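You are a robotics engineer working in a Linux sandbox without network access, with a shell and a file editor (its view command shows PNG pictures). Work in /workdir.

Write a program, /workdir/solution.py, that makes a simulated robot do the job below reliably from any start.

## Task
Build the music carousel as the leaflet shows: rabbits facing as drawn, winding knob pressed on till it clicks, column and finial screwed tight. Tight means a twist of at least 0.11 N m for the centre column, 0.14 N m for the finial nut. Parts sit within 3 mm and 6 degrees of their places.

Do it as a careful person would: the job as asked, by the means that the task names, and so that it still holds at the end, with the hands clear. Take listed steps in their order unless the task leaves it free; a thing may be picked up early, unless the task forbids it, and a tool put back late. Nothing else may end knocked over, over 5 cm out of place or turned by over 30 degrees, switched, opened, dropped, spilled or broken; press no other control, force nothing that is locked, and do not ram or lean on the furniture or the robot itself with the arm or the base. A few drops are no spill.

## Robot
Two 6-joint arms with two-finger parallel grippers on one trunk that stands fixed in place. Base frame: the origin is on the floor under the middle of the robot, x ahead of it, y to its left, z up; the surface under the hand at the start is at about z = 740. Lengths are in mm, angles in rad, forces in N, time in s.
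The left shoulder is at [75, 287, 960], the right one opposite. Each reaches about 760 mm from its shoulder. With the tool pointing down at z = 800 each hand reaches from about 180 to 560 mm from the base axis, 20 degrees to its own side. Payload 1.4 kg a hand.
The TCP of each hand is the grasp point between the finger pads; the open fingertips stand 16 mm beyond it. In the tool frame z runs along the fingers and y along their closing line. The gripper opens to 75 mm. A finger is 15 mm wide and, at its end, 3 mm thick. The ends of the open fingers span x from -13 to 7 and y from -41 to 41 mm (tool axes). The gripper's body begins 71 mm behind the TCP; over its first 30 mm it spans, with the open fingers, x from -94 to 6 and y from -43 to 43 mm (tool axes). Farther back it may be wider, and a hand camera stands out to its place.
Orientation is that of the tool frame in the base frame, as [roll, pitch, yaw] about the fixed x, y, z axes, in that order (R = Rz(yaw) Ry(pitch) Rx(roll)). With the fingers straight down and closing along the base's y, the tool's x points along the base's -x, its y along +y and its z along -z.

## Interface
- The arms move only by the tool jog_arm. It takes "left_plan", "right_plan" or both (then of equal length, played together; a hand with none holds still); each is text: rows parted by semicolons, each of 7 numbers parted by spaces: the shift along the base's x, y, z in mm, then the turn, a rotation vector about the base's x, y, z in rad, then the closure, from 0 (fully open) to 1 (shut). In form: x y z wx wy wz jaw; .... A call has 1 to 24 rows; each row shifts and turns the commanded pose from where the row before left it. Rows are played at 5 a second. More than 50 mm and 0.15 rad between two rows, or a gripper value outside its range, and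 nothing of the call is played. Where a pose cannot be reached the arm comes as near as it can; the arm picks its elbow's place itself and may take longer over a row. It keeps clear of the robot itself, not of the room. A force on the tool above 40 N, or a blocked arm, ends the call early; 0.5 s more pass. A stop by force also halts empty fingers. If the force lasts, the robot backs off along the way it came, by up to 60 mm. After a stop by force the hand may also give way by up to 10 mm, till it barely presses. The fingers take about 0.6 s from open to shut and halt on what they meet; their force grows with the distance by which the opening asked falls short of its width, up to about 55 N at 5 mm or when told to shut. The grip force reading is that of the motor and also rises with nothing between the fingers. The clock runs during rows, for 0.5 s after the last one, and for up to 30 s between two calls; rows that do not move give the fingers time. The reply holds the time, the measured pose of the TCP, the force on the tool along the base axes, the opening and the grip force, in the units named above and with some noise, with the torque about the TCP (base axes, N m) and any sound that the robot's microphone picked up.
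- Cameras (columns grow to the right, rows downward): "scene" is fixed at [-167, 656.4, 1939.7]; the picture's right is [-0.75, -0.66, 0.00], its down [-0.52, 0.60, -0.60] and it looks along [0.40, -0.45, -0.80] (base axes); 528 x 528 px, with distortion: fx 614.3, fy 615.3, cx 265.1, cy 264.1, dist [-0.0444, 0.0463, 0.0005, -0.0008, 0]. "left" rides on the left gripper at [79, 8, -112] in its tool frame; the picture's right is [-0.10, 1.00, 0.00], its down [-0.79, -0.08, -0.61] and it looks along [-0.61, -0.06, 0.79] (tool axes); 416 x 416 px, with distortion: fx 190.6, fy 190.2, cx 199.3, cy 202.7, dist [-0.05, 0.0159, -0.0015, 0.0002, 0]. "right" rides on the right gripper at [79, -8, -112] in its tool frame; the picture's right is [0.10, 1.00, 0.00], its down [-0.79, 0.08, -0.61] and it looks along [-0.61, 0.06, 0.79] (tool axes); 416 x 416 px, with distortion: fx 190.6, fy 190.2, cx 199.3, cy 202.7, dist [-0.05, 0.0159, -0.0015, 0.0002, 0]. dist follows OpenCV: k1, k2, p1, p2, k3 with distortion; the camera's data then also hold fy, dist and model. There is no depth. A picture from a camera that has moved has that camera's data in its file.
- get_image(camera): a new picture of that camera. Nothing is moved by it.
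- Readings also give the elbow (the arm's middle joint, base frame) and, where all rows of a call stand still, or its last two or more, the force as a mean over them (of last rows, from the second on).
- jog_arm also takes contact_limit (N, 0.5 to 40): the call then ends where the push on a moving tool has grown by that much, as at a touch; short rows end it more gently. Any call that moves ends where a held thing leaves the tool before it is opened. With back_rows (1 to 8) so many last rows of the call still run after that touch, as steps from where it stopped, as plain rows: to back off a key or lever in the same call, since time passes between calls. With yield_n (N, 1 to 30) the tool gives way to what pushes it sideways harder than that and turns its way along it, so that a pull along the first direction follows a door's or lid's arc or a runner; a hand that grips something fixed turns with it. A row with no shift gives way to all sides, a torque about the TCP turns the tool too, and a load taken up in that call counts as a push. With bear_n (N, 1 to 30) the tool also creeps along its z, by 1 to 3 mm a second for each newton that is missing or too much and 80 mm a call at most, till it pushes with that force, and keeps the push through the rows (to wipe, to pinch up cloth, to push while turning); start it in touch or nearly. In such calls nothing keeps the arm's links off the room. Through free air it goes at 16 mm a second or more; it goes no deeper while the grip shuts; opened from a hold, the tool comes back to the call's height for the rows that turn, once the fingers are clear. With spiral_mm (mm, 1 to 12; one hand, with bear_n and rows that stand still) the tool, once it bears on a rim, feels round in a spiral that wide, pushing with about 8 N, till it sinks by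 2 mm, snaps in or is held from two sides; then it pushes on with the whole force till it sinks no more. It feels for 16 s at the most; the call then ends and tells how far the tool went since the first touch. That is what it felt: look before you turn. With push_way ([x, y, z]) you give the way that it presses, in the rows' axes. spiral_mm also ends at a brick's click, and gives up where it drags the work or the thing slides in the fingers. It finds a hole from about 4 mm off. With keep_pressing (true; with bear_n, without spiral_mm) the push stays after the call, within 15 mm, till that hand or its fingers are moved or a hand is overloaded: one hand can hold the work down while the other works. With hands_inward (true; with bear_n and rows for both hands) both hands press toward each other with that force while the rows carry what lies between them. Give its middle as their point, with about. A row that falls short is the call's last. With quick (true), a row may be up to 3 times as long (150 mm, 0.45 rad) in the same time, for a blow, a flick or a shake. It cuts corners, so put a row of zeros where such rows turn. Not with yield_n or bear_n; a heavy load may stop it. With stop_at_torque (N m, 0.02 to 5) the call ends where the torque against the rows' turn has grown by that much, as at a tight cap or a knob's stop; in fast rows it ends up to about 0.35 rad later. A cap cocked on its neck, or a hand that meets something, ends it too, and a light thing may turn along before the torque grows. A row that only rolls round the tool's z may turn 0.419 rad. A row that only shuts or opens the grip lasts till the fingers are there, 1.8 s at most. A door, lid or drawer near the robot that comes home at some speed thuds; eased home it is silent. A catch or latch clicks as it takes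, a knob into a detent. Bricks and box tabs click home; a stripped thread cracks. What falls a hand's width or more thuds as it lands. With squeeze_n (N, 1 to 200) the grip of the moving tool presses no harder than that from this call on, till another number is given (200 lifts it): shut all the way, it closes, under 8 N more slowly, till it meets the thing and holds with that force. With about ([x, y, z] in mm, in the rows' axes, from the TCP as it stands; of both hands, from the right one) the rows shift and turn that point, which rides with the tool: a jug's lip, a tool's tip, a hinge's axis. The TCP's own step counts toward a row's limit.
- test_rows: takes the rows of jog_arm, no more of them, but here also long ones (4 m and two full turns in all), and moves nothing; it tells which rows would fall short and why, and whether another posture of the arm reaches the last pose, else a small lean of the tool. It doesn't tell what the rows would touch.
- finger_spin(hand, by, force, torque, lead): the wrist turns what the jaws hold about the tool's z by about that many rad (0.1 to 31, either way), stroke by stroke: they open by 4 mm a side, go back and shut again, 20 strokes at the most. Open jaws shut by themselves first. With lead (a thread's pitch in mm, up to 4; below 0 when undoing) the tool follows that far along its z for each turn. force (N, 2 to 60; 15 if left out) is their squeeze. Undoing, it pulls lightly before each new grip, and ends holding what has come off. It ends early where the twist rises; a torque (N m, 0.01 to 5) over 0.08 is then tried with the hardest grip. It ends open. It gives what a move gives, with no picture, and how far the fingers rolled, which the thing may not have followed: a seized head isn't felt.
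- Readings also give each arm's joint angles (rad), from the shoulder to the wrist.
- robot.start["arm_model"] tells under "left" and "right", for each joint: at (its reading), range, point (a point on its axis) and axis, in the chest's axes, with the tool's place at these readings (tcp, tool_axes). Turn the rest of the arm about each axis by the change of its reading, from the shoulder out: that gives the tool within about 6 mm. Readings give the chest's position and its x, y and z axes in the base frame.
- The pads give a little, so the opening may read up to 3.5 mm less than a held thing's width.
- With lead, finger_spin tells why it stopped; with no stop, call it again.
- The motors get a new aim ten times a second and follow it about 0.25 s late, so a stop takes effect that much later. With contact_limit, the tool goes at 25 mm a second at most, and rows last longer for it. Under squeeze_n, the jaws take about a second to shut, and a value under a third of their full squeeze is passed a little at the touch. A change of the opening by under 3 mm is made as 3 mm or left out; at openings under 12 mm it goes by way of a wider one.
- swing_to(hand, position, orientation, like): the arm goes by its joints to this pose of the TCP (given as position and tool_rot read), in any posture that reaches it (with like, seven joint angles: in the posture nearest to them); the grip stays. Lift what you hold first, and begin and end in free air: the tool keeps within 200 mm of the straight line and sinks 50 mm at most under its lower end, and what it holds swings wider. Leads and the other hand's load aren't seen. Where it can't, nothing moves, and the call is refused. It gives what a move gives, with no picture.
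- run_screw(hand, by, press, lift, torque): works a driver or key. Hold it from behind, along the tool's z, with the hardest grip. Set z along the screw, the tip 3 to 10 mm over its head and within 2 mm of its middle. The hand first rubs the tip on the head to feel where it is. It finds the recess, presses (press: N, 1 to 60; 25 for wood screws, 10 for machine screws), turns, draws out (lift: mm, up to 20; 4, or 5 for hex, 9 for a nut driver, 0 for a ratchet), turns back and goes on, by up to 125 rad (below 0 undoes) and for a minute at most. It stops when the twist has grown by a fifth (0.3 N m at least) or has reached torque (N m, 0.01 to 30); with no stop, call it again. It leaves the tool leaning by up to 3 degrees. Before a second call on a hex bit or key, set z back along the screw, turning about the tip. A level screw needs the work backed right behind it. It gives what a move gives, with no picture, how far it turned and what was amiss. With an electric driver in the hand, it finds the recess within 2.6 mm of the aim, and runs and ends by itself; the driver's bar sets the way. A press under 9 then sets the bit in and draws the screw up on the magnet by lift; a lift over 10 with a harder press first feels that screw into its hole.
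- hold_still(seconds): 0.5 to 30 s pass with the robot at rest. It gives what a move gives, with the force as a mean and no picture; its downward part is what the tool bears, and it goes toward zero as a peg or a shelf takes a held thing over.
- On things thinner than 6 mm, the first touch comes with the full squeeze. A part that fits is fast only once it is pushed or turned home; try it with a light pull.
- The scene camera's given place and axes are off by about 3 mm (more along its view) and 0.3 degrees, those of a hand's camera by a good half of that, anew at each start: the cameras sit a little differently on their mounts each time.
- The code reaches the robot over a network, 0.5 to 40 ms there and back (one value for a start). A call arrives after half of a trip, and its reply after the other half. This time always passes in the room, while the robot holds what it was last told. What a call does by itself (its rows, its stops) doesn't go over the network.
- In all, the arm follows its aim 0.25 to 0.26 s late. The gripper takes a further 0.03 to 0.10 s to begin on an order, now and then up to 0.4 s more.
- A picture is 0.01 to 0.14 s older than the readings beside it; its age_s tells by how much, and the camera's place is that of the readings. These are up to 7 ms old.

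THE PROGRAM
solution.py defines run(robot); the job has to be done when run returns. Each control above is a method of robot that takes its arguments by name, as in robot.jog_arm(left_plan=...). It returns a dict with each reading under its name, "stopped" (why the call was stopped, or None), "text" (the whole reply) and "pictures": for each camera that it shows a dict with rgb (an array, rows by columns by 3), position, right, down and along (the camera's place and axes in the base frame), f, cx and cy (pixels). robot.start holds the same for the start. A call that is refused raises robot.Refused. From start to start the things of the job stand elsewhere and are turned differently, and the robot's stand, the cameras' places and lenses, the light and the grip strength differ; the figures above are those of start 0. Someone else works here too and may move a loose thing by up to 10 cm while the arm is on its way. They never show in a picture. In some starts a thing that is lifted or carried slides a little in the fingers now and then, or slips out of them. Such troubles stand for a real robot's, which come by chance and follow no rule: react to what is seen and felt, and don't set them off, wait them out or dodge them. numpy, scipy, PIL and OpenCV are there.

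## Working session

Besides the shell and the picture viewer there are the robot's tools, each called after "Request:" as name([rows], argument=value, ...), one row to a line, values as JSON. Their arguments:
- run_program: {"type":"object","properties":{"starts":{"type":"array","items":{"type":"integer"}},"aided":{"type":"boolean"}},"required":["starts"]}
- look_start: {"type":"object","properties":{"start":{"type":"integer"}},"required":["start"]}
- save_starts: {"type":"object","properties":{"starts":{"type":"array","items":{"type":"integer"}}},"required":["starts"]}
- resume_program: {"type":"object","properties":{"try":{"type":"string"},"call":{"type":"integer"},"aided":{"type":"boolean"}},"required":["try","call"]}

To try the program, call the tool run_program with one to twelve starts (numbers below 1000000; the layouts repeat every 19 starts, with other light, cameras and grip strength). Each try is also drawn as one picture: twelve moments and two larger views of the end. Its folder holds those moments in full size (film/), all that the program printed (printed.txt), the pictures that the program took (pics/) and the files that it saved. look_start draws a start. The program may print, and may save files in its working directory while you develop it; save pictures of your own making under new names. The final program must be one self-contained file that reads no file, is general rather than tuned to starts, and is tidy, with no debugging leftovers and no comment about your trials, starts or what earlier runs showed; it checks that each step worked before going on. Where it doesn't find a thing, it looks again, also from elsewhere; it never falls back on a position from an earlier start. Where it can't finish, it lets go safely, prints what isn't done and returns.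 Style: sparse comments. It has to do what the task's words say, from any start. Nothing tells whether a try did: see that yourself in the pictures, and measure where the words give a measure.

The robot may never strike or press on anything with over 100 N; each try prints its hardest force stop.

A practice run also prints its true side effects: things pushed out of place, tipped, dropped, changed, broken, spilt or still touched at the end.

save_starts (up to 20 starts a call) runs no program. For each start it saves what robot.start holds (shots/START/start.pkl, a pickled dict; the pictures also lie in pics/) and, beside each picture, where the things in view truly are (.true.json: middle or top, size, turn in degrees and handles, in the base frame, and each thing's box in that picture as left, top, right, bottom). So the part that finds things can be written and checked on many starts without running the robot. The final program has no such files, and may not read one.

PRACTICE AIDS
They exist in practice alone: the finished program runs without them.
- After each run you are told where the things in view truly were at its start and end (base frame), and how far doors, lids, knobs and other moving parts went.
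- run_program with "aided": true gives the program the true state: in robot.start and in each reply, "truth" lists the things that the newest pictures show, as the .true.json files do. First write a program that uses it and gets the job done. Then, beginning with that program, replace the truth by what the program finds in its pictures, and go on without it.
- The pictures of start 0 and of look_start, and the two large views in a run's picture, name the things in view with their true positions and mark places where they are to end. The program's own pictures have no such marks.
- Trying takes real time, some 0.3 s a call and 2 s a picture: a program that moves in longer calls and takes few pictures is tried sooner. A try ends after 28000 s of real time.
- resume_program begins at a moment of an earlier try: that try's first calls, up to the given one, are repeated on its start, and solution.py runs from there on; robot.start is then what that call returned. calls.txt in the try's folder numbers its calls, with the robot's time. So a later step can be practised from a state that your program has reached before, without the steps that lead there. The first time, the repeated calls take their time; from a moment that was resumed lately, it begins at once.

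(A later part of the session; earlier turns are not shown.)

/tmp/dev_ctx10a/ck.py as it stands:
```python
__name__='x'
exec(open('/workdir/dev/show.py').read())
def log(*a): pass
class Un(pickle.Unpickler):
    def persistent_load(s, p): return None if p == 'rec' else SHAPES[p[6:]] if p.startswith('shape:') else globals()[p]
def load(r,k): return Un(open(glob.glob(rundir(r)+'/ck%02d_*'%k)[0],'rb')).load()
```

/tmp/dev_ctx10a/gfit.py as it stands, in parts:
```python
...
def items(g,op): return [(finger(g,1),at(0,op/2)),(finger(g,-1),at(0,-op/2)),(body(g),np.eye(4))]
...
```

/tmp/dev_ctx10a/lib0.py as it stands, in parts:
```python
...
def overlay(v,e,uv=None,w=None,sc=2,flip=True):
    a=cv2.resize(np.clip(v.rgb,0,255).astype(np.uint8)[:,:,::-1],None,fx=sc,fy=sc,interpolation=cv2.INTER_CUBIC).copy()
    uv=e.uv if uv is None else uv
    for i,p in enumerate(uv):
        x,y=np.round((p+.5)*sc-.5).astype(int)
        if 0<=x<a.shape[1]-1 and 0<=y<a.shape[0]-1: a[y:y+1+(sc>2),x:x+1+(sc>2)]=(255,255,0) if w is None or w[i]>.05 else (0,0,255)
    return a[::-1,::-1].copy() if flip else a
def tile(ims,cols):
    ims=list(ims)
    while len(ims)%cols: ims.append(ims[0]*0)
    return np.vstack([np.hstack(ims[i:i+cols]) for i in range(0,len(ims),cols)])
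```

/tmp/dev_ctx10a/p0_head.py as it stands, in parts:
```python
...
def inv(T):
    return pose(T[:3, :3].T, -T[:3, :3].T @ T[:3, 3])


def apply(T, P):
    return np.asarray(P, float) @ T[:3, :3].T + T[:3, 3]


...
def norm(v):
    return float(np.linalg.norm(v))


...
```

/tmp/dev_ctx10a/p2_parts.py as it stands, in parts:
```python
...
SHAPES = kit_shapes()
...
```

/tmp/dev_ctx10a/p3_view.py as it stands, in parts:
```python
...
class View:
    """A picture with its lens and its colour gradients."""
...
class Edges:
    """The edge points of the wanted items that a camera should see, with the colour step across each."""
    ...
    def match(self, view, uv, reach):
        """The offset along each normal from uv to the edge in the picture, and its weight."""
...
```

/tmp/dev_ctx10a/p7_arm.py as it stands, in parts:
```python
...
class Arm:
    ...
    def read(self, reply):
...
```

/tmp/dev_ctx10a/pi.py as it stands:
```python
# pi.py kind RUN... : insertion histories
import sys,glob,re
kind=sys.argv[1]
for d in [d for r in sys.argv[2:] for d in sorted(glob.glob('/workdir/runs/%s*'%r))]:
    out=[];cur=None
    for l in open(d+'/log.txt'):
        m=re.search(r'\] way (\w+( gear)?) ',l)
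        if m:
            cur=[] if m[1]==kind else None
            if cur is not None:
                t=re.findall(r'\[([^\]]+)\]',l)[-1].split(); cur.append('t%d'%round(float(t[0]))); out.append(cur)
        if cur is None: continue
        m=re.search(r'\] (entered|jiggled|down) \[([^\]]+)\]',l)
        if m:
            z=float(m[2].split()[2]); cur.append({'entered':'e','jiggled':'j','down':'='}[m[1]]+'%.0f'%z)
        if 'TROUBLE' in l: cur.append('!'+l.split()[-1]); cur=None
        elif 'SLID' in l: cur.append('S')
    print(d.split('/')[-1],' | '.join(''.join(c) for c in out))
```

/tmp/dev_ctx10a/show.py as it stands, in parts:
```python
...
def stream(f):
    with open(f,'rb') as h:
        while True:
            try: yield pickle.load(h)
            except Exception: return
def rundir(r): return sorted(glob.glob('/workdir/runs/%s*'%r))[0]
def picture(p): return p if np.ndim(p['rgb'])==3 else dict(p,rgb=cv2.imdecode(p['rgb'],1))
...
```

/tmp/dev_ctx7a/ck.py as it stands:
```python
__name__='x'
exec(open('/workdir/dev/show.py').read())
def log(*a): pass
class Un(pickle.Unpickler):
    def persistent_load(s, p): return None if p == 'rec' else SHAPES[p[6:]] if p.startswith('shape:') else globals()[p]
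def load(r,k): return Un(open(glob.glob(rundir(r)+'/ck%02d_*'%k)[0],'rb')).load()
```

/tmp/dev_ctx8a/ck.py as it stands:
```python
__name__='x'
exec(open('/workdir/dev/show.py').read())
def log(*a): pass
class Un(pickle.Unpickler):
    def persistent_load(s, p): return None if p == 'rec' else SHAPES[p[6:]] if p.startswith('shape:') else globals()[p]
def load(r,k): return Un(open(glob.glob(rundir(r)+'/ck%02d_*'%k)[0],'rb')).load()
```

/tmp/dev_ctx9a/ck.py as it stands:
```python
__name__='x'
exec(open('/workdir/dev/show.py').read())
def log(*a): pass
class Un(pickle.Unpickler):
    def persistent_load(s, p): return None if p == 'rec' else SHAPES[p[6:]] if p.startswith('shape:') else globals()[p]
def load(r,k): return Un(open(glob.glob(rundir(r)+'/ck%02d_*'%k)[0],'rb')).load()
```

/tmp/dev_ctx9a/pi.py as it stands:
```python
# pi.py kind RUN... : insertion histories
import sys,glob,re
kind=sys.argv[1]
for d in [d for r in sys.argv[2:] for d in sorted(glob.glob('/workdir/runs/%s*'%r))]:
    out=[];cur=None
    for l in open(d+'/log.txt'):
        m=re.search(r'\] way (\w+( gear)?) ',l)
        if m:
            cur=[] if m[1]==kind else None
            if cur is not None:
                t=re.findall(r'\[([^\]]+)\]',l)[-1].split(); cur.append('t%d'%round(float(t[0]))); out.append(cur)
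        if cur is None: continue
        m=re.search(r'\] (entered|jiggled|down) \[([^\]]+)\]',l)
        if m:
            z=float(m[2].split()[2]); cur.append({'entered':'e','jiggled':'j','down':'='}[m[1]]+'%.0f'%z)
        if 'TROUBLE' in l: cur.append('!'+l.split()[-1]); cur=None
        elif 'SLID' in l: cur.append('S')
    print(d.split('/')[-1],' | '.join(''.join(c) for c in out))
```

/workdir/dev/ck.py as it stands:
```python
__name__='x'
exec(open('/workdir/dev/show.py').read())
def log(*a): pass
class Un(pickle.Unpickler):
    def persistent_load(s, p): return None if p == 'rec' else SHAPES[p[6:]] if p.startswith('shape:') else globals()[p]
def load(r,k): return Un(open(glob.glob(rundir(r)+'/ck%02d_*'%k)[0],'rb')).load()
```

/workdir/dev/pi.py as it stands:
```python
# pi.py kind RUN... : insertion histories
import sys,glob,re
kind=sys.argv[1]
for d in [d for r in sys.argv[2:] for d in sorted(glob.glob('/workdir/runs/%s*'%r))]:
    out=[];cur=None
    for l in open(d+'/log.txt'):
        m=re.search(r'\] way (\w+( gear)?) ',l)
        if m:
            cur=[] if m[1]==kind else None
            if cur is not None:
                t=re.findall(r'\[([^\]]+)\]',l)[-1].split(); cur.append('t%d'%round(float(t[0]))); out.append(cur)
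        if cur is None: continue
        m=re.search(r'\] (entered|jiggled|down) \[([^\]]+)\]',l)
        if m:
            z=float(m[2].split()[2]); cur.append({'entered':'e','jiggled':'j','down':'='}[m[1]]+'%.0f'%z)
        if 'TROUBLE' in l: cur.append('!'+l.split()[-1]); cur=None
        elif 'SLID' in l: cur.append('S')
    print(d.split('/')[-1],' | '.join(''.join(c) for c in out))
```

View /workdir/v/a.png

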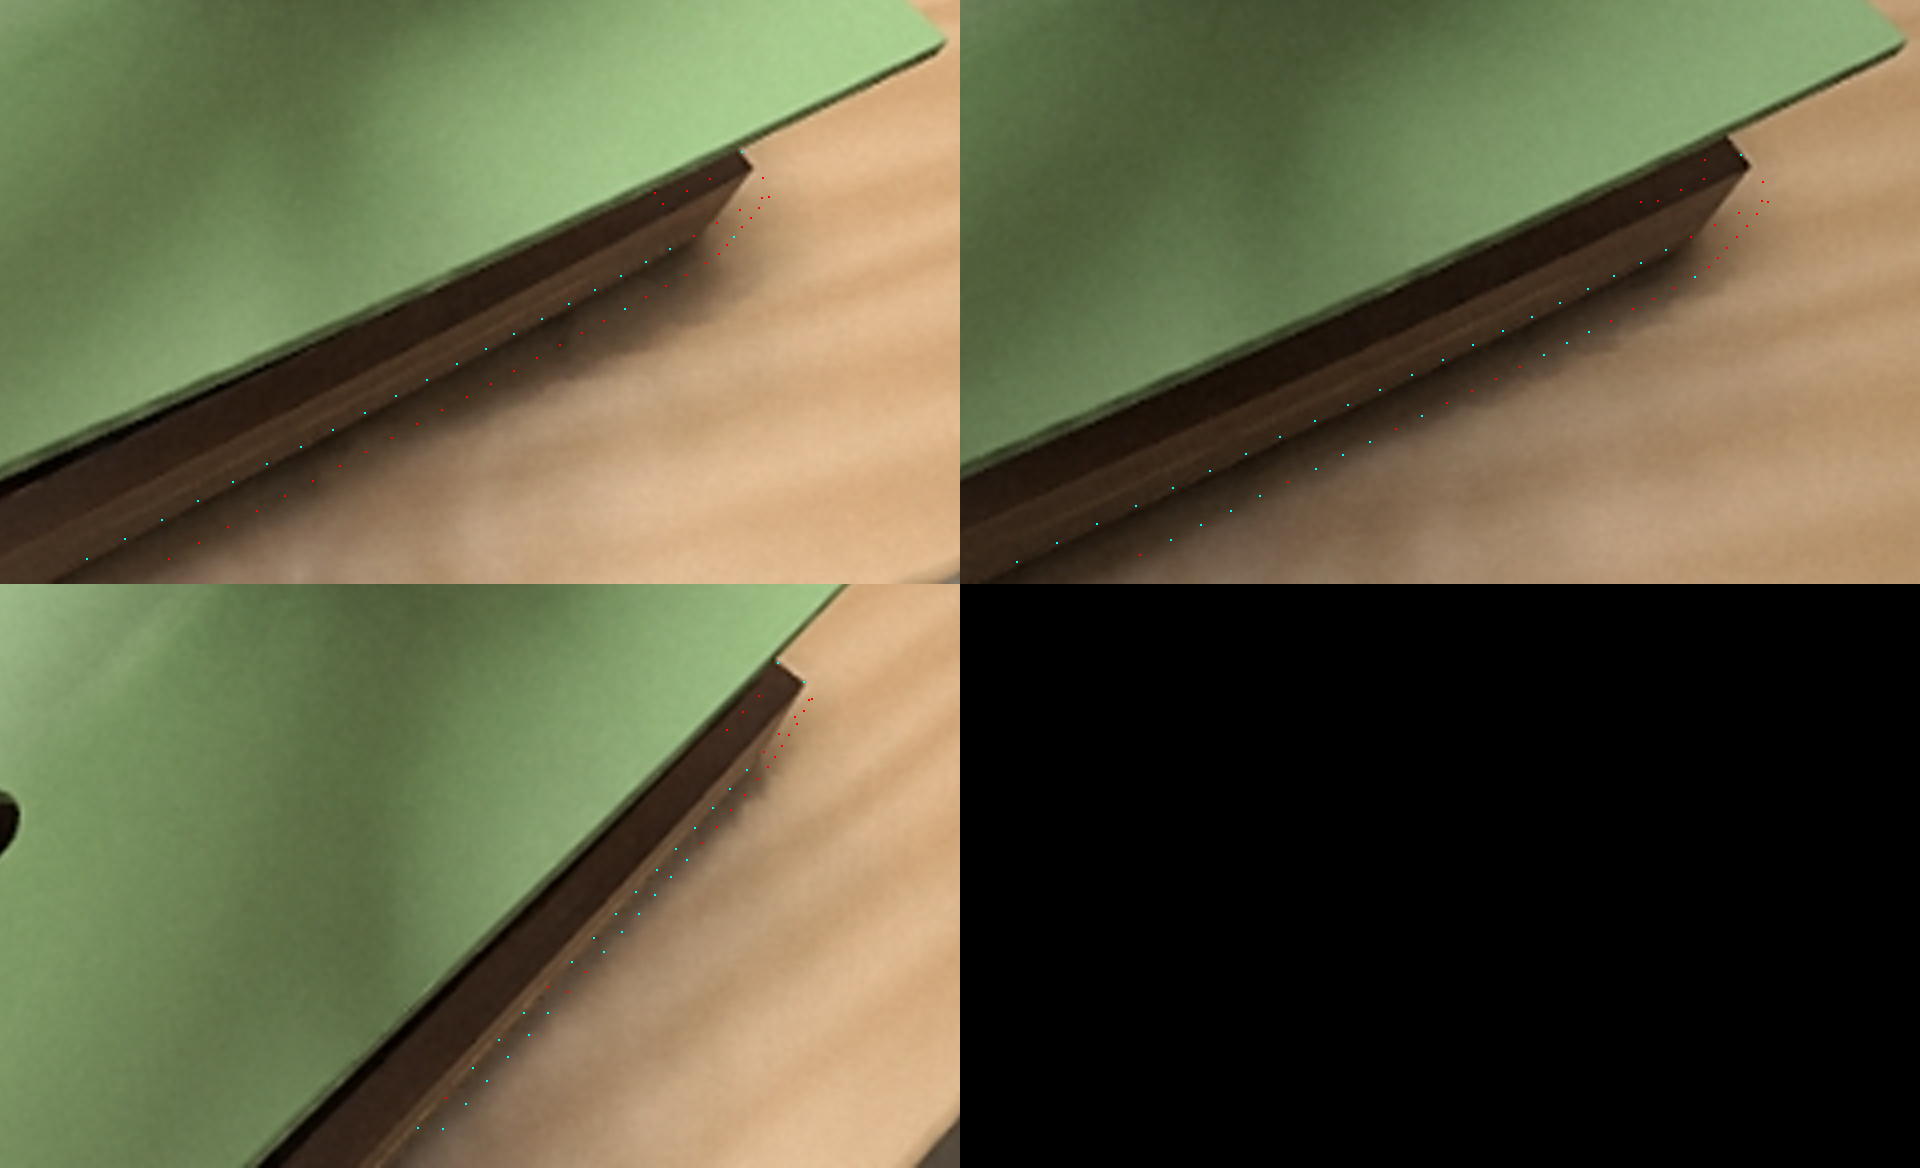

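```bash
cd /workdir && cat dev/p3_view.py; cat > /tmp/a4.py <<'EOF'
exec(open('/workdir/dev/ck.py').read())
np.set_printoptions(precision=2,suppress=True,linewidth=200)
d=rundir('031_start125'); want=(113,257)
calls={c[0]:c for c in stream(d+'/calls.pkl') if c[0] in want}; ims=[]; prev=None
for o in stream(d+'/obs.pkl'):
    if o[0] in want:
        v=View(picture(calls[o[0]][3]['pictures'][o[1]])); items=[(SHAPES[k],T) for k,T,_,_ in prev[4]['things']]
        h=o[4]['arms'][o[1]]['held']; items[h]=(items[h][0],o[2]@inv(o[3])@o[4]['things'][h][1])
        e=Edges(v,o[2],items,range(len(items)),3); off,w=e.match(v,e.uv,2)
        print(o[0],'rel shift',(apply(o[2]@inv(o[3])@o[4]['things'][0][1],[20,0,90])-apply(items[0][1],[20,0,90])))
        a=overlay(v,e,w=w*(np.abs(off)<1.1),sc=2.2,flip=True); ims.append(a[300:])
    prev=o
cv2.imwrite('/workdir/v/a.png',tile(ims[:2],2))
EOF
python /tmp/a4.py
```

```text
# ---------------------------------------------------------------- pictures

OPPONENT = np.array([[1 / 3, 1 / 3, 1 / 3], [1.5, -1.5, 0], [0.7, 0.7, -1.4]])
UNKNOWN = -2


def sample(image, uv):
    flat = np.asarray(uv, np.float32).reshape(-1, 2)
    padded = np.resize(flat, (len(flat) // 1024 + 1, 1024, 2))
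    got = cv2.remap(image, padded, None, cv2.INTER_LINEAR, borderMode=cv2.BORDER_REPLICATE)
    return got.reshape(-1, 3)[:len(flat)].reshape(*np.shape(uv)[:-1], 3)


class View:
    """A picture with its lens and its colour gradients."""

    def __init__(self, picture, smooth=0.7):
        self.rgb = np.asarray(picture["rgb"], np.float32)
        self.size = np.array(self.rgb.shape[1::-1])
        self.f = np.array([picture["f"], picture.get("fy", picture["f"])])
        self.c = np.array([picture["cx"], picture["cy"]])
        self.dist = np.array(picture.get("dist", np.zeros(5)), float)
        u, _, vt = np.linalg.svd(np.array([picture[k] for k in ("right", "down", "along")], float).T)
        self.given = pose(u @ vt, picture["position"])
        self.mean = cv2.GaussianBlur(self.rgb, (0, 0), 2.5) + 14
        self.fine, self.wide = self.gradients(smooth), self.gradients(1.6)

    def gradients(self, sigma):
        soft = cv2.GaussianBlur(self.rgb, (0, 0), sigma)
        return [cv2.Scharr(soft, cv2.CV_32F, dx, 1 - dx, scale=1 / 32) for dx in (1, 0)]

    def project(self, P):
        """Pixels of points in the camera's frame."""
        x, y = np.moveaxis(np.clip(P[..., :2] / np.maximum(P[..., 2:], 1e-3), -1.8, 1.8), -1, 0)
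        k1, k2, p1, p2, k3 = self.dist
        r2 = x * x + y * y
        s = 1 + r2 * (k1 + r2 * (k2 + r2 * k3))
        return self.c + self.f * np.stack([x * s + 2 * p1 * x * y + p2 * (r2 + 2 * x * x),
                                           y * s + 2 * p2 * x * y + p1 * (r2 + 2 * y * y)], -1)

    def rays(self, uv):
        P = np.c_[(uv - self.c) / self.f, np.ones(len(uv))]
        for _ in range(6):
            P[:, :2] += (uv - self.project(P)) / self.f
        return unit(P)

    def inside(self, uv, margin=4):
        return np.all((uv > margin) & (uv < self.size - 1 - margin), -1)

    def across(self, gradients, uv, e):
        """How well the colour step at uv, across each edge of e, agrees with the expected one."""
        g = sample(gradients[0], uv) * e.normal[:, :1] + sample(gradients[1], uv) * e.normal[:, 1:]
        return (g / sample(self.mean, e.uv if gradients is self.fine else uv)) @ OPPONENT.T


def trace(items, camera, D):
    """Distance, shaded colour and item index for rays D (camera's frame); items are (shape, pose) pairs."""
    eye, D = camera[:3, 3], D @ camera[:3, :3].T
    far = np.where(D[:, 2] < -0.02, (TABLE - eye[2]) / np.minimum(D[:, 2], -0.02), 1e5)
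    colour, up = np.tile(np.array(PINE, float), (len(D), 1)), np.ones(len(D))
    who = np.full(len(D), -1)
    for k, (shape, T) in enumerate(items):
        middle, radius = shape.ball
        o = apply(T, middle) - eye
        i = np.nonzero(o @ o - np.maximum(D @ o, 0) ** 2 < radius ** 2)[0]
        if len(i):
            t, N, C = shape.cast(apply(inv(T), eye), D[i] @ T[:3, :3])
            near = t < far[i] + 0.01
            i = i[near]
            far[i], colour[i], up[i], who[i] = t[near], C[near], N[near] @ T[2, :3], k
    return far, colour * (0.66 + 0.34 * up[:, None]), who


class Edges:
    """The edge points of the wanted items that a camera should see, with the colour step across each."""

    def __init__(self, view, camera, items, wanted, spacing=2.5):
        parts = []
        for k in wanted:
            shape, T = items[k]
            eye = apply(inv(T), camera[:3, 3])
            step = spacing * max(norm(eye - shape.ball[0]), 100) / view.f[0]
            P, tangent = shape.edges(eye, step)
            C = inv(camera) @ T
            parts.append(np.c_[np.full(len(P), k), np.arange(len(P)), np.full(len(P), step), P, apply(C, P),
                               apply(C, P + 0.1 * tangent)])
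        A = np.vstack(parts)
        A = A[(A[:, 8] > 20) & view.inside(view.project(A[:, 6:9]))]
        uv = view.project(A[:, 6:9])
        along = view.project(A[:, 9:12]) - uv
        distance = np.linalg.norm(A[:, 6:9], axis=1)
        normal = unit(along)[:, ::-1] * [1, -1]
        offsets = np.array([0.25, 1.0, -1.0, 3.0, -3.0, -0.25])[:, None, None]
        far, colour, who = trace(items, camera, view.rays((uv + offsets * normal).reshape(-1, 2)))
        far, colour, who = far.reshape(6, -1), colour.reshape(6, -1, 3), who.reshape(6, -1)
        step = (colour[1] - colour[2]) / ((colour[1] + colour[2]) / 2 + 14) @ OPPONENT.T
        size = np.linalg.norm(step, axis=1)
        own = who == A[:, 0]
        covered = ((far < distance - 4) & ~own & (who >= 0)).any(0)
        keep = (np.maximum(far[0], far[5]) > distance - 1) & ~covered & (size > 0.15) & (own[1] | own[2])
        keep &= np.linalg.norm(along, axis=1) > 0.03 * view.f[0] / distance
        rival = sum(np.linalg.norm((colour[a] - colour[b]) / (colour[a] + 14) @ OPPONENT.T, axis=1)
                    for a, b in ((1, 3), (2, 4)))
        self.item, self.index, self.step = A[keep, 0].astype(int), A[keep, 1].astype(int), A[keep, 2]
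        self.point, self.uv, self.normal = A[keep, 3:6], uv[keep], normal[keep]
        self.way, self.size = unit(step[keep]), size[keep]
        self.trust = (np.minimum(size / 0.6, 1) / (1 + 1.5 * rival / np.maximum(size, 0.1)))[keep]

    def subset(self, chosen):
        few = copy(self)
        few.__dict__ = {name: value[chosen] for name, value in vars(self).items()}
        return few

    def agreement(self, g):
        along = (g * self.way).sum(-1)
        return along - 0.4 * np.sqrt(np.maximum((g * g).sum(-1) - along ** 2, 0))

    def score(self, view, uv):
        """From 0 to 1 for each point: whether its edge shows at uv."""
        s = self.agreement(view.across(view.wide, uv, self))
        return np.clip(s / (0.03 + 0.09 * self.size), -0.3, 1) * view.inside(uv, 1)

    def match(self, view, uv, reach):
        """The offset along each normal from uv to the edge in the picture, and its weight."""
        d = np.arange(-reach - 0.5, reach + 0.6, 0.5)
        g = view.across(view.fine, uv + d[:, None, None] * self.normal, self)
        s, a = self.agreement(g), (g * self.way).sum(-1)
        peak = (a[1:-1] >= a[:-2]) & (a[1:-1] > a[2:])
        merit = peak * np.maximum(s[1:-1], 0) * np.exp(-0.7 * (d[1:-1, None] / reach) ** 2)
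        k, i = merit.argmax(0) + 1, np.arange(len(uv))
        curve = np.minimum(a[k - 1, i] - 2 * a[k, i] + a[k + 1, i], -1e-9)
        offset = d[k] + np.clip(0.25 * (a[k - 1, i] - a[k + 1, i]) / curve, -0.3, 0.3)
        strength = np.clip((s[k, i] - 0.012) / (0.02 + 0.08 * self.size), 0, 1)
        return offset, self.trust * strength * (merit[k - 1, i] > 0)


113 rel shift [ 1.15 -0.28  0.54]
257 rel shift [1.45 1.82 3.36]
```

View /workdir/v/a.png

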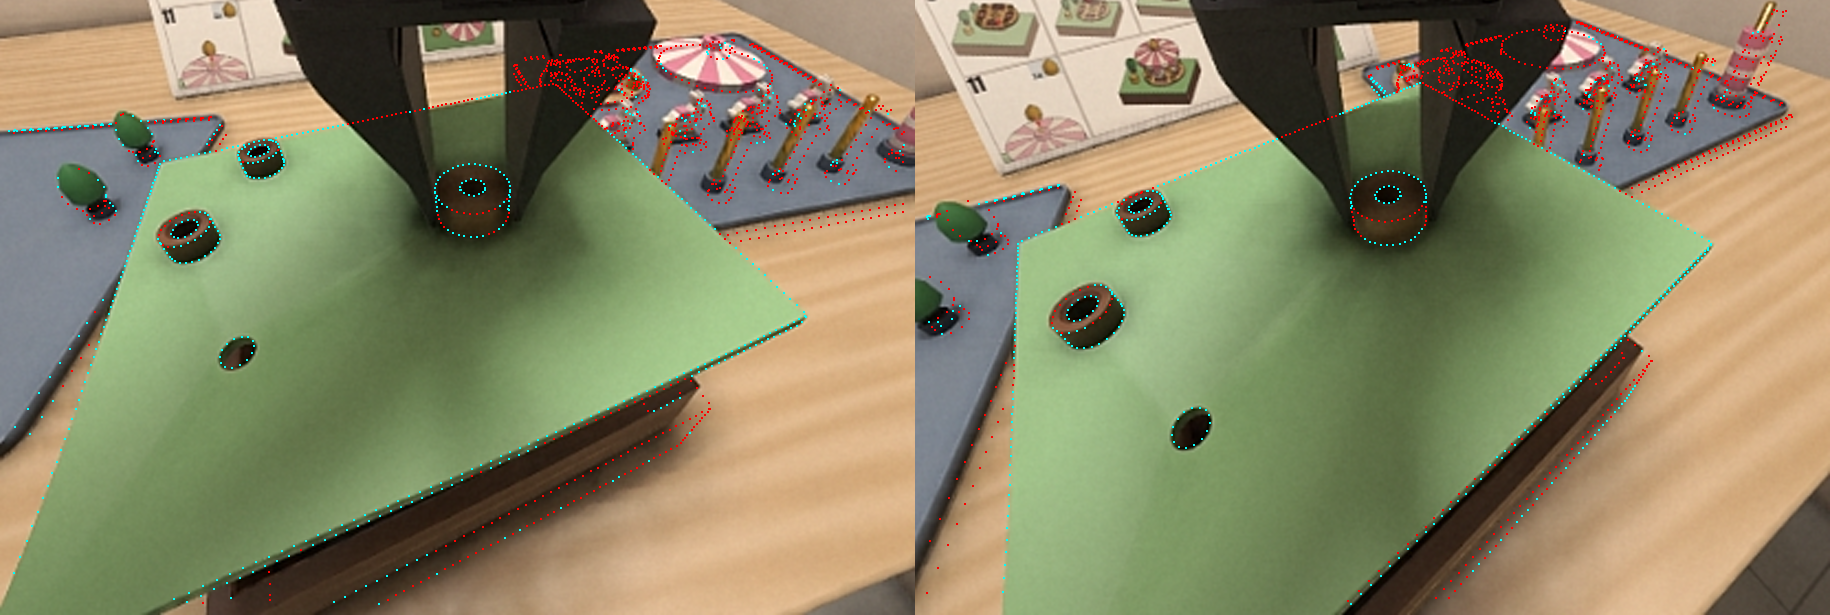

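```bash
cd /workdir && for k in movement "large gear" "small gear" deck knob turntable column canopy finial; do echo "## $k"; python dev/pi.py "$k" 029 031 | cut -d' ' -f2- | tr '\n' ';' | cut -c1-900; echo; done; for k in tree rabbit pole; do echo "## $k"; python dev/pi.py $k 031 | cut -c10-260; done
```

```text
## movement
t0e1=0;t0e0=1;t0e0=0;t0e-0=0;t0e-0=-0;t0e-0=0;t0e0=0;t0e0=0;t0e0=0;t0e0=0;t0e0=0;t0e-0=0;t0e-0=0;t0e4j4=5e-0=-0;t0e0=0;t0e1=1;t0e0=0;t0e3j-0=0;t0e-1=-1;t0e0=-0;t0e-0=-0;t0e0=1;t0e-0=0;t0e0=0;

## large gear
t7e57=1;t7e52=0;t0e53=-1;t7e54=0;t7e52=-1;t7e54=1;t7e55=0;t7e53=0;t7e50=0;t7e57=0;t0e55=0;t7e56=0;t7e52=0;t7e55=0;t7e53=1;t0e55=0;t7e55=0;t7e54=-0;t7e55=0;t7e56=0;t7e53=0;t7e52=0;t7e55=0;t0e54=0;

## small gear
t0e5=1;t0e4=0;t0e6=1;t0e7=1;t0e5=0;t0e4=1;t0e5=1;t0e5=0;t0e5=1;t0e3=1;t0e5=1;t0e4=1;t0e6=1;t0e5=1;t0e6=1;t0Se5=1;t0e4=0;t0e3=1;t0e4=0;t0e6=0;t0e7=1;t0e4=1;t0e15j15=15e3=1;t0e4=1;

## deck
t14e41=-0;t7!out | t7!out | t7e41=-0;t21e40=-0;t7e40=-0;t14e42=1;t7e42=1;t7e40=-0;t14e40=0;t7e41=-0;t14e40=-0;t21e40=-1;t7e40=-1;t7e41=-1;t7e41=0;t14e40=-0;t21!out | t35!was | t21!was | t21e40=-1;t14e43=-0;t7e46j40=-0;t14e46j46=46e46j46=46e46j46=46e46j46=46e46j46=46e46j46=46e45j45=45e46j46=46!in | t14e43=33e44=44e37=-2;t21e41=0;t21e40=-0;t7e42=-0;t7e38=-1;t21e42=-0;

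## knob
t0e5=4;t0e2=2;t0e2=2;t0e4=1;t0e3=1;t0e3=1;t0!was | t0e3=-3 | t59!was | t-48e16j17=17e16j17=17e16j16=17e14j15=16e15j16=16e16j17=17e15j15=15e14j14=14!in | t-48e17j18=18e18j17=17e17j20=20!reach | t-51!reach;t0e2=1;t0e3=2;t0e2=1;t-7e4=2;t0e3=1;t0e2=2;t0e4=1;t0e3=1;t-7e5=1;t0e3=2;t0e4=1;t0e2=2;t-7!reach | t0e4=2;t-7!reach | t-7!was | t0e3=1;t0e0=0;t0e2=2;t0!reach | t0e4=2;

## turntable
t21e23=0;t14e21=0;t21e20=0;t14e21=0;t14e20=0;t14e19=0;;t14e21=-0;t14e20=0;t14e21=0;t21e20=0;t14e23=-0;t14e20=0;t14e21=1;t14e20=0;t21e19=1;t21e20=0;t14e21=0;t21e21=0;t21e20=0;t21e20=0;t14e21=0;t14e20=-0;t21e20=0;

## column
t7e3=3;t7e1=1;t21e1=1;t7e1=2;t7e2=1;t7e1=2;;t7e1=1;t7e-0=0;t7e1=1;t21e-1=-1;t7e1=1;t7e1=1;t7e1=1;t7e1=1;t21Se1=0;t7e1=1;t7Se1=1;t7e1=1;t28e5j1=1;t28e1=1;t7e1=1;t7e0=0;t21e1=1;

## canopy
;t14e31=1;t42e34=1;t14e35=1;;;;;t14e33=1;t21e34=1;t35e30=6e2=1;t14e34=1;;t21e35=1;t21e33=1;t35Se33=1;t14e33=1;t14e33=1;t14e33=1;t42e31=1;t42e32=1;t14e36=1;t14e33=0;t42e32=1;

## finial
;t0e1j0=1;t35e1j0=1;t0e0=1;;;;;t0e1=1;t7!out | t7e2j2=3e2j2=3e2j2=2e2j2=2e3j3=3e3j2=3e3j2=3e4j4=4!in | t7e2j2=2e2j2=2e2j2=2e2j2=2e3j2=2e3j2=2e2j2=2e2j1=2!in | t7e2j1=2;t35e1=1;t0e1j1=1;;t7Se2j1=2;t7e1j1=2;t35e1j0=1;t0e0=0;t0e1=1;t0e2j1=1;t34e1=1;t34e0=0;t0e1j-0=1;t0e1=2;t35e1=1;

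## tree
119 t0e-0=-0 | t14e-0=0
120 t7e2=2 | t14e-0=0
121 t7e1=1 | t14e1=1
122 t7!was | t-1e3=-0 | t54!out | t1e4=-1 | t54e8=7e8=1e9j7=-0 | t14e10j10=10e1=1 | t14e2=2
123 t7e1=1 | t21e1=1
124 t0e3=3 | t14e10j10=11e1=2
125 t7e1=2 | t14e1=1
126 t7e2=1 | t14e1=1
127 t0e-0=-0 | t14e0=0
128 t7e1=0 | t14e1=0
129 t7e2=2 | t14e10j10=11e1=2
130 t7e1=1 | t14e8j2=1
## rabbit
119 t-14e0=1 | t-14e-1=0 | t21e-0=0 | t21!out | t6e7=1 | t-50!should | t-55e3=3e3j3=4e4j4=5e4j4=5e5j5=5e5j5=6e8j7=9e9j10=10!in | t-48e4=4e4j4=4e4=4 | t7e3=-1 | t21e0=1
120 t-14e1=1 | t20e-0=1 | t-14!out | t-16e4=2 | t-56e3=3e4j4=4e4j4=4e4j5=5e4j4=5e4j4=4e4j4=4e4j4=4!in | t21e4j5=7e-0=1 | t21e-0=-0
121 t-14e-1=0 | t21!out | t21e4j4=6e-0=1 | t-14Se1=3e2j-1=-0 | t21e5j5=6e-1=1
122 t-14e-1=-0 | t28e-0=1 | t14e3=-1 | t-14e1=2 | t21e3=0 | t-7e0=1
123 t-14e-0=1 | t-14e-0=1 | t22e-0=1 | t21e0=0
124 t-14e-1=0 | t-14e-1=1 | t21e-1=-0 | t21e4j0=0
125 t-14e0=1 | t-14e-0=0 | t-14e-1=0 | t21e-0=0
126 t-14e-0=1 | t21e-1=0 | t21e0=1 | t28e4=0 | t21e-0=1
127 t-14e-1=0 | t21e-1=1 | t21e0=1 | t28e5=-2 | t21e0=1
128 t-14e0=1 | t20e-0=-0 | t21e-0=1 | t20e-0=1
129 t-14e-0=0 | t-14e-1=1 | t22e0=1 | t21e3j-1=0
130 t-14e-0=1 | t21e0=1 | t21e0=1 | t21e3=1 | t21e0=0
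## pole
119 t0!was | t0e1=0 | t8e3=1 | t6e2=-0 | t0e9=10e9=11e0=-1!seat
120 t7e1=-0 | t14e0=-0 | t7e8=10e0=-0 | t-1e1=0
121 t7e-0=-0 | t7e0=0 | t7e2=-0 | t0e-0=-1
122 t7e-0=-1 | t7e0S=-11 | t7e2=0 | t14e1=-0
123 t8e0=0 | t7e3=-0 | t7e2=-1 | t0e-0=-0
124 t8e0=-0 | t7e3=-0 | t7e3=-1 | t8e1=1
125 t0e1=-0 | t7e2=0 | t0e1=-1 | t-1e1=0
126 t7e-0=-0 | t7e1=-0 | t7e-0=-0 | t14e0=1
127 t7e1=0 | t7e2=-0 | t7e0=0 | t14e1=-1
128 t7e-0=-0 | t7e1=0 | t7e3=-0 | t0e0=1
129 t7e1=-0 | t7e3=0 | t7e1=-0 | t0e-0=0
130 t7e-0=0 | t7e0=-1 | t7e1=0 | t14e-0=-0
```

```bash
cd /workdir && awk -F'[][ ]' '$2>=898 && $2<=918' runs/031_start122/log.txt | grep -v settle | cut -c1-150; awk -F'[][ ]' '$2>=835 && $2<=892' runs/031_start119/log.txt | grep -v settle | cut -c1-150;  python dev/show.py 031_start122 2 4 1 903 905 907 908 909 911 914 915
```

```text
[899 1799s] grip 6.7 7.2 [-0.11 -0.29 -0.54  0.09 -0.51 -0.19] 0.96
[901 1801s] held 0.97 48.66 [-1.06 -0.16 -0.47  0.12 -1.33 -0.05] 6.7
[904 1809s] held 0.95 48.43 [-1.26  0.1  -0.49 -0.   -1.49  0.03] 6.7
[908 1814s] align [ 0.68 -0.34  0.39]
[909 1818s] entered [0.54 0.18 0.05] level 10.4
[911 1818s] SLID pole 11.0
[911 1818s] down [  0.69  -0.64 -10.57] 0.64 (array([-1.79, -2.15,  0.36]), 0.65)
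[915 1824s] placed pole [ 0.13  0.03 -1.41 -0.04 -0.12 -0.  ] 0.77 40.96 0.84
[915 1824s] ==== step 16 mount pole real 3011
[915 1824s] way pole 0.43 right [ 7.  -0.9  0.9  1.2  0.9  0.   0.1] [ 6.8 -0.   0.4  1.7  0.9 -0.1 -0.6]
[917 1831s] seen pole 0.97 45.44 0.62
[837 1567s] seen pole 0.89 46.18 0.38
[842 1572s] align [-1.36  0.4   2.3 ]
[844 1574s] align [0.83 0.48 0.48]
[846 1576s] grip 6.8 7.2 [-1.26  0.2   0.04 -0.27  0.21 -0.08] 0.76
[848 1578s] held 0.88 43.05 [-2.18  0.21 -0.03 -0.19 -0.59 -0.03] 6.8
[851 1585s] held 0.44 36.47 [-2.44  0.17  0.   -0.17 -0.81 -0.01] 6.8
[855 1590s] align [0.93 1.69 2.48]
[858 1592s] align [ 0.49  0.1  -0.11]
[859 1596s] entered [-0.96 -0.58  8.62] level 10.4
[860 1596s] down [-1.45  0.3  10.24] 0.62 (array([ 1.69,  1.44, -1.54]), 0.55)
[865 1601s] align [ 0.51 -3.15  2.9 ]
[868 1605s] align [-0.4  -0.82  0.49]
[870 1607s] align [-0.2   0.13  0.58]
[871 1610s] entered [0.17 0.16 8.76] level 10.4
[872 1610s] down [-0.48 -0.27 11.48] 0.38 (array([ 2.17,  2.21, -1.25]), 0.61)
[875 1614s] align [ 0.43 -1.22  3.03]
[879 1618s] align [-0.3   0.18 -0.15]
[880 1622s] entered [-1.77 -0.37  0.36] level 10.4
[882 1623s] down [-1.65 -1.91 -0.55] 0.54 (array([ 1.5 ,  1.54, -1.41]), 0.57)
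[885 1628s] >> jog_arm None ['heard: thud, thud']
[886 1628s] aside 0.08 25.9 -0.57
[888 1632s]   stays pole 2.49 3.3 6.18 [ 0.59  1.26 -0.95 -8.78  4.01  0.52]
[888 1632s] placed pole [ 0.11 -0.17 -0.15  1.56  0.94 -0.04] 0.08 32.44 -0.41
[888 1632s] TROUBLE the pole has left its seat
[891 1641s] check case 376.34 227.48
[891 1641s] check base tray 239.77 228.55
[891 1641s] check top tray 360.99 298.2
[908, 911, 915]
```

View /workdir/v/a.png

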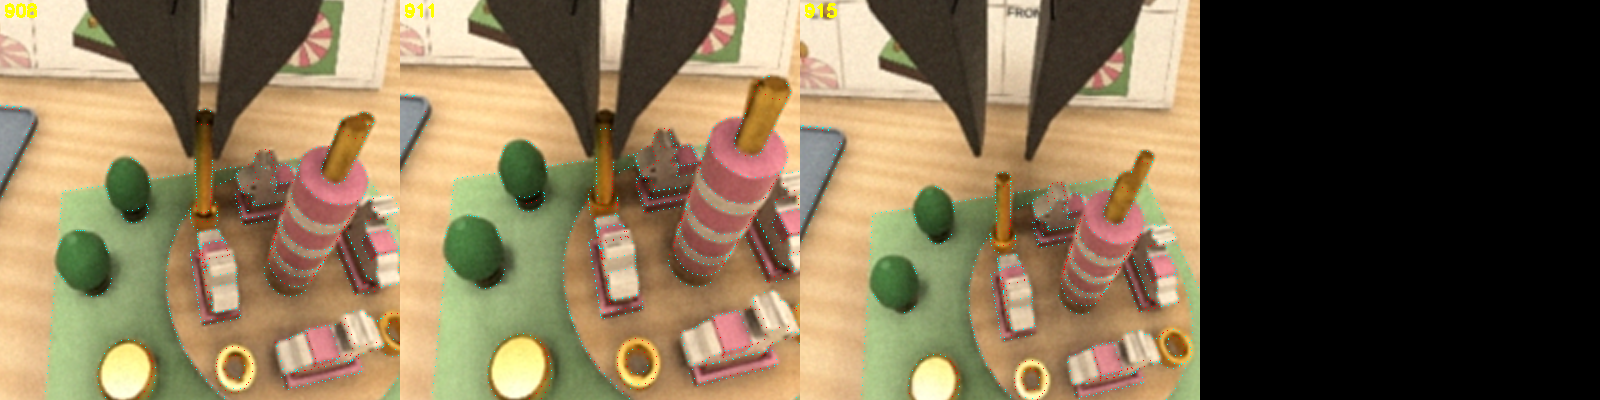

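```bash
cd /workdir && python dev/show.py 031_start119 2 4 1 848 851 855 858 860 865 870 872 875 879 882 886; grep "way pole" runs/031_start119/log.txt
```

```text
[848, 851, 855, 858, 860, 865, 870, 872, 875, 879, 882, 886]
[733 1386s] way pole 0.15 right [-0.1  0.3  0.6  1.7  0.8 -0.   0. ] [-0.1  0.7  0.6  1.5  1.1  0.  -0. ]
[747 1425s] way pole 0.15 right [ 4.7  0.4  0.5  1.9  0.6  0.1 -0.2] [-0.   0.7  0.6  1.5  1.1 -0.  -0. ]
[774 1474s] way pole 0.29 right [ 6.9  0.2  0.5  1.9  0.6 -0.  -0.1] [7.5 0.7 0.7 1.3 1.  0.  0.1]
[807 1520s] way pole 0.28 right [ 6.9 -0.   0.5  2.   0.6 -0.  -0. ] [ 6.   0.9  0.6  1.4  1.  -0.  -0. ]
[834 1560s] way pole 0.19 right [-0.1 -0.2  0.6  1.8  0.8 -0.  -0.2] [-0.1  0.9  0.4  1.7  1.  -0.  -0.6]
```

View /workdir/v/a.png

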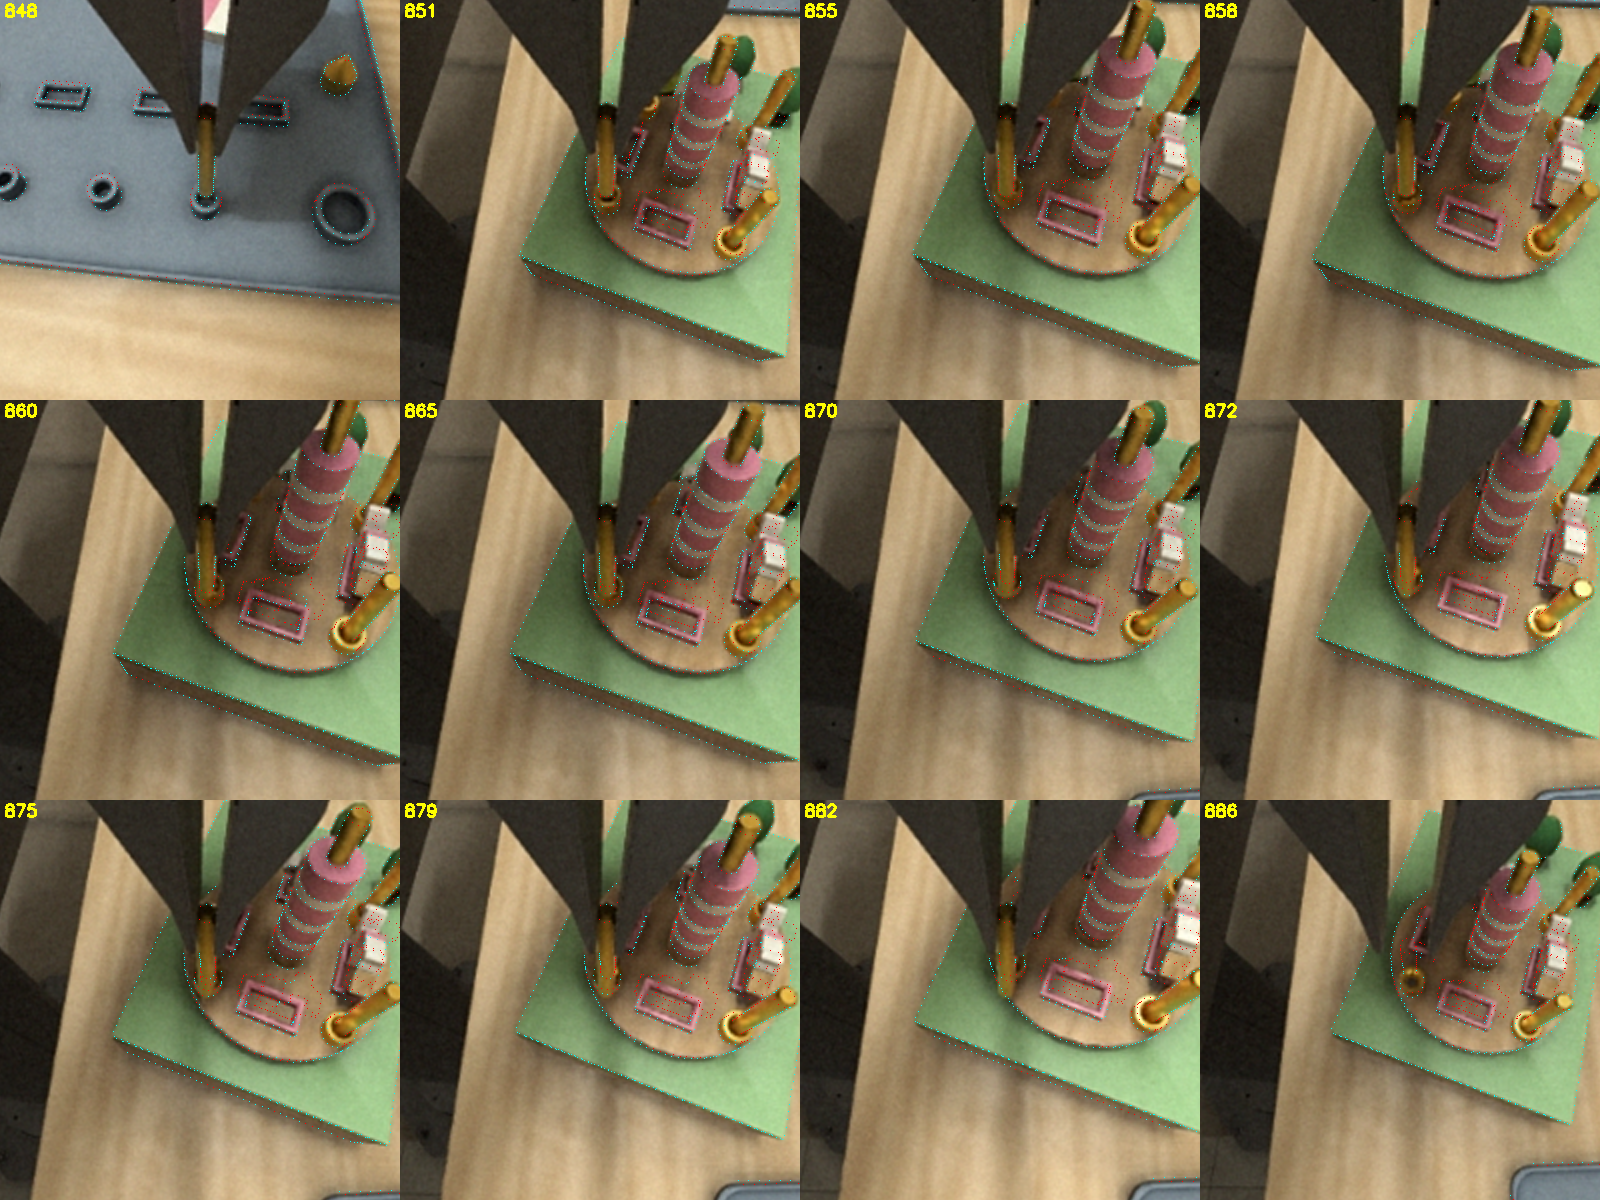

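```bash
cd /workdir && cat > /tmp/a5.py <<'EOF'
exec(open('/workdir/dev/ck.py').read())
import re
from collections import defaultdict
R=defaultdict(list)
for d in sorted(glob.glob('/workdir/runs/031*')):
    ns=[(int(m[1]),m[2]) for l in open(d+'/log.txt') for m in [re.match(r'\[(\d+) \d+s\] placed (\w+)',l)] if m]
    want={n for n,_ in ns}; last={}
    for o in stream(d+'/obs.pkl'):
        if o[0] in want: last[o[0]]=o
    out=[]
    for n,k in ns:
        th=last[n][4]['things']; c=th[0][1][:3,3]
        row=[(kd,s,sh) for kd,T,s,sh in th if kd in('tree','knob','rabbit','pole') and norm(T[:2,3]-c[:2])<110]
        for kd,s,sh in row:
            if sh>12 and not('119' in d and n>519): R[kd].append(s)
        if '119' in d and n>400: print(n,k,[(kd[0],round(float(s),2),round(sh)) for kd,s,sh in row])
for k,v in R.items(): print(k,len(v),np.percentile(v,[0,1,3,10,50]).round(2))
EOF
python /tmp/a5.py
```

```text
418 rabbit [('t', 0.85, 13), ('t', 0.87, 14), ('k', 0.0, 0), ('r', 0.6, 78), ('r', 0.71, 132), ('r', 0.54, 110)]
733 rabbit [('t', 0.84, 23), ('t', 0.14, 25), ('k', 0.35, 55), ('r', 0.04, 92), ('r', 0.03, 72), ('r', 0.09, 58), ('r', 0.52, 84)]
774 pole [('t', 0.86, 10), ('t', 0.6, 6), ('k', 0.0, 0), ('r', 0.12, 60), ('r', 0.05, 59), ('r', 0.32, 61), ('r', 0.78, 41), ('p', 0.37, 40)]
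807 pole [('t', 0.89, 21), ('t', 0.61, 17), ('k', 0.74, 47), ('r', 0.18, 77), ('r', 0.07, 67), ('r', 0.15, 79), ('r', 0.79, 23), ('p', 0.57, 44), ('p', 0.73, 45)]
834 pole [('t', 0.77, 13), ('t', 0.26, 8), ('k', 0.81, 47), ('r', 0.04, 68), ('r', 0.06, 88), ('r', 0.07, 38), ('r', 0.48, 57), ('p', 0.89, 40), ('p', 0.96, 34), ('p', 0.68, 39)]
888 pole [('t', 0.88, 18), ('t', 0.32, 17), ('k', 0.7, 30), ('r', 0.07, 50), ('r', 0.08, 59), ('r', 0.23, 67), ('r', 0.88, 35), ('p', 0.0, 6), ('p', 0.88, 38), ('p', 0.47, 35), ('p', 0.08, 32)]
tree 236 [0.47 0.55 0.63 0.79 0.88]
knob 134 [0.16 0.27 0.3  0.59 0.79]
rabbit 290 [0.06 0.25 0.35 0.52 0.65]
pole 100 [0.   0.03 0.05 0.43 0.79]
```

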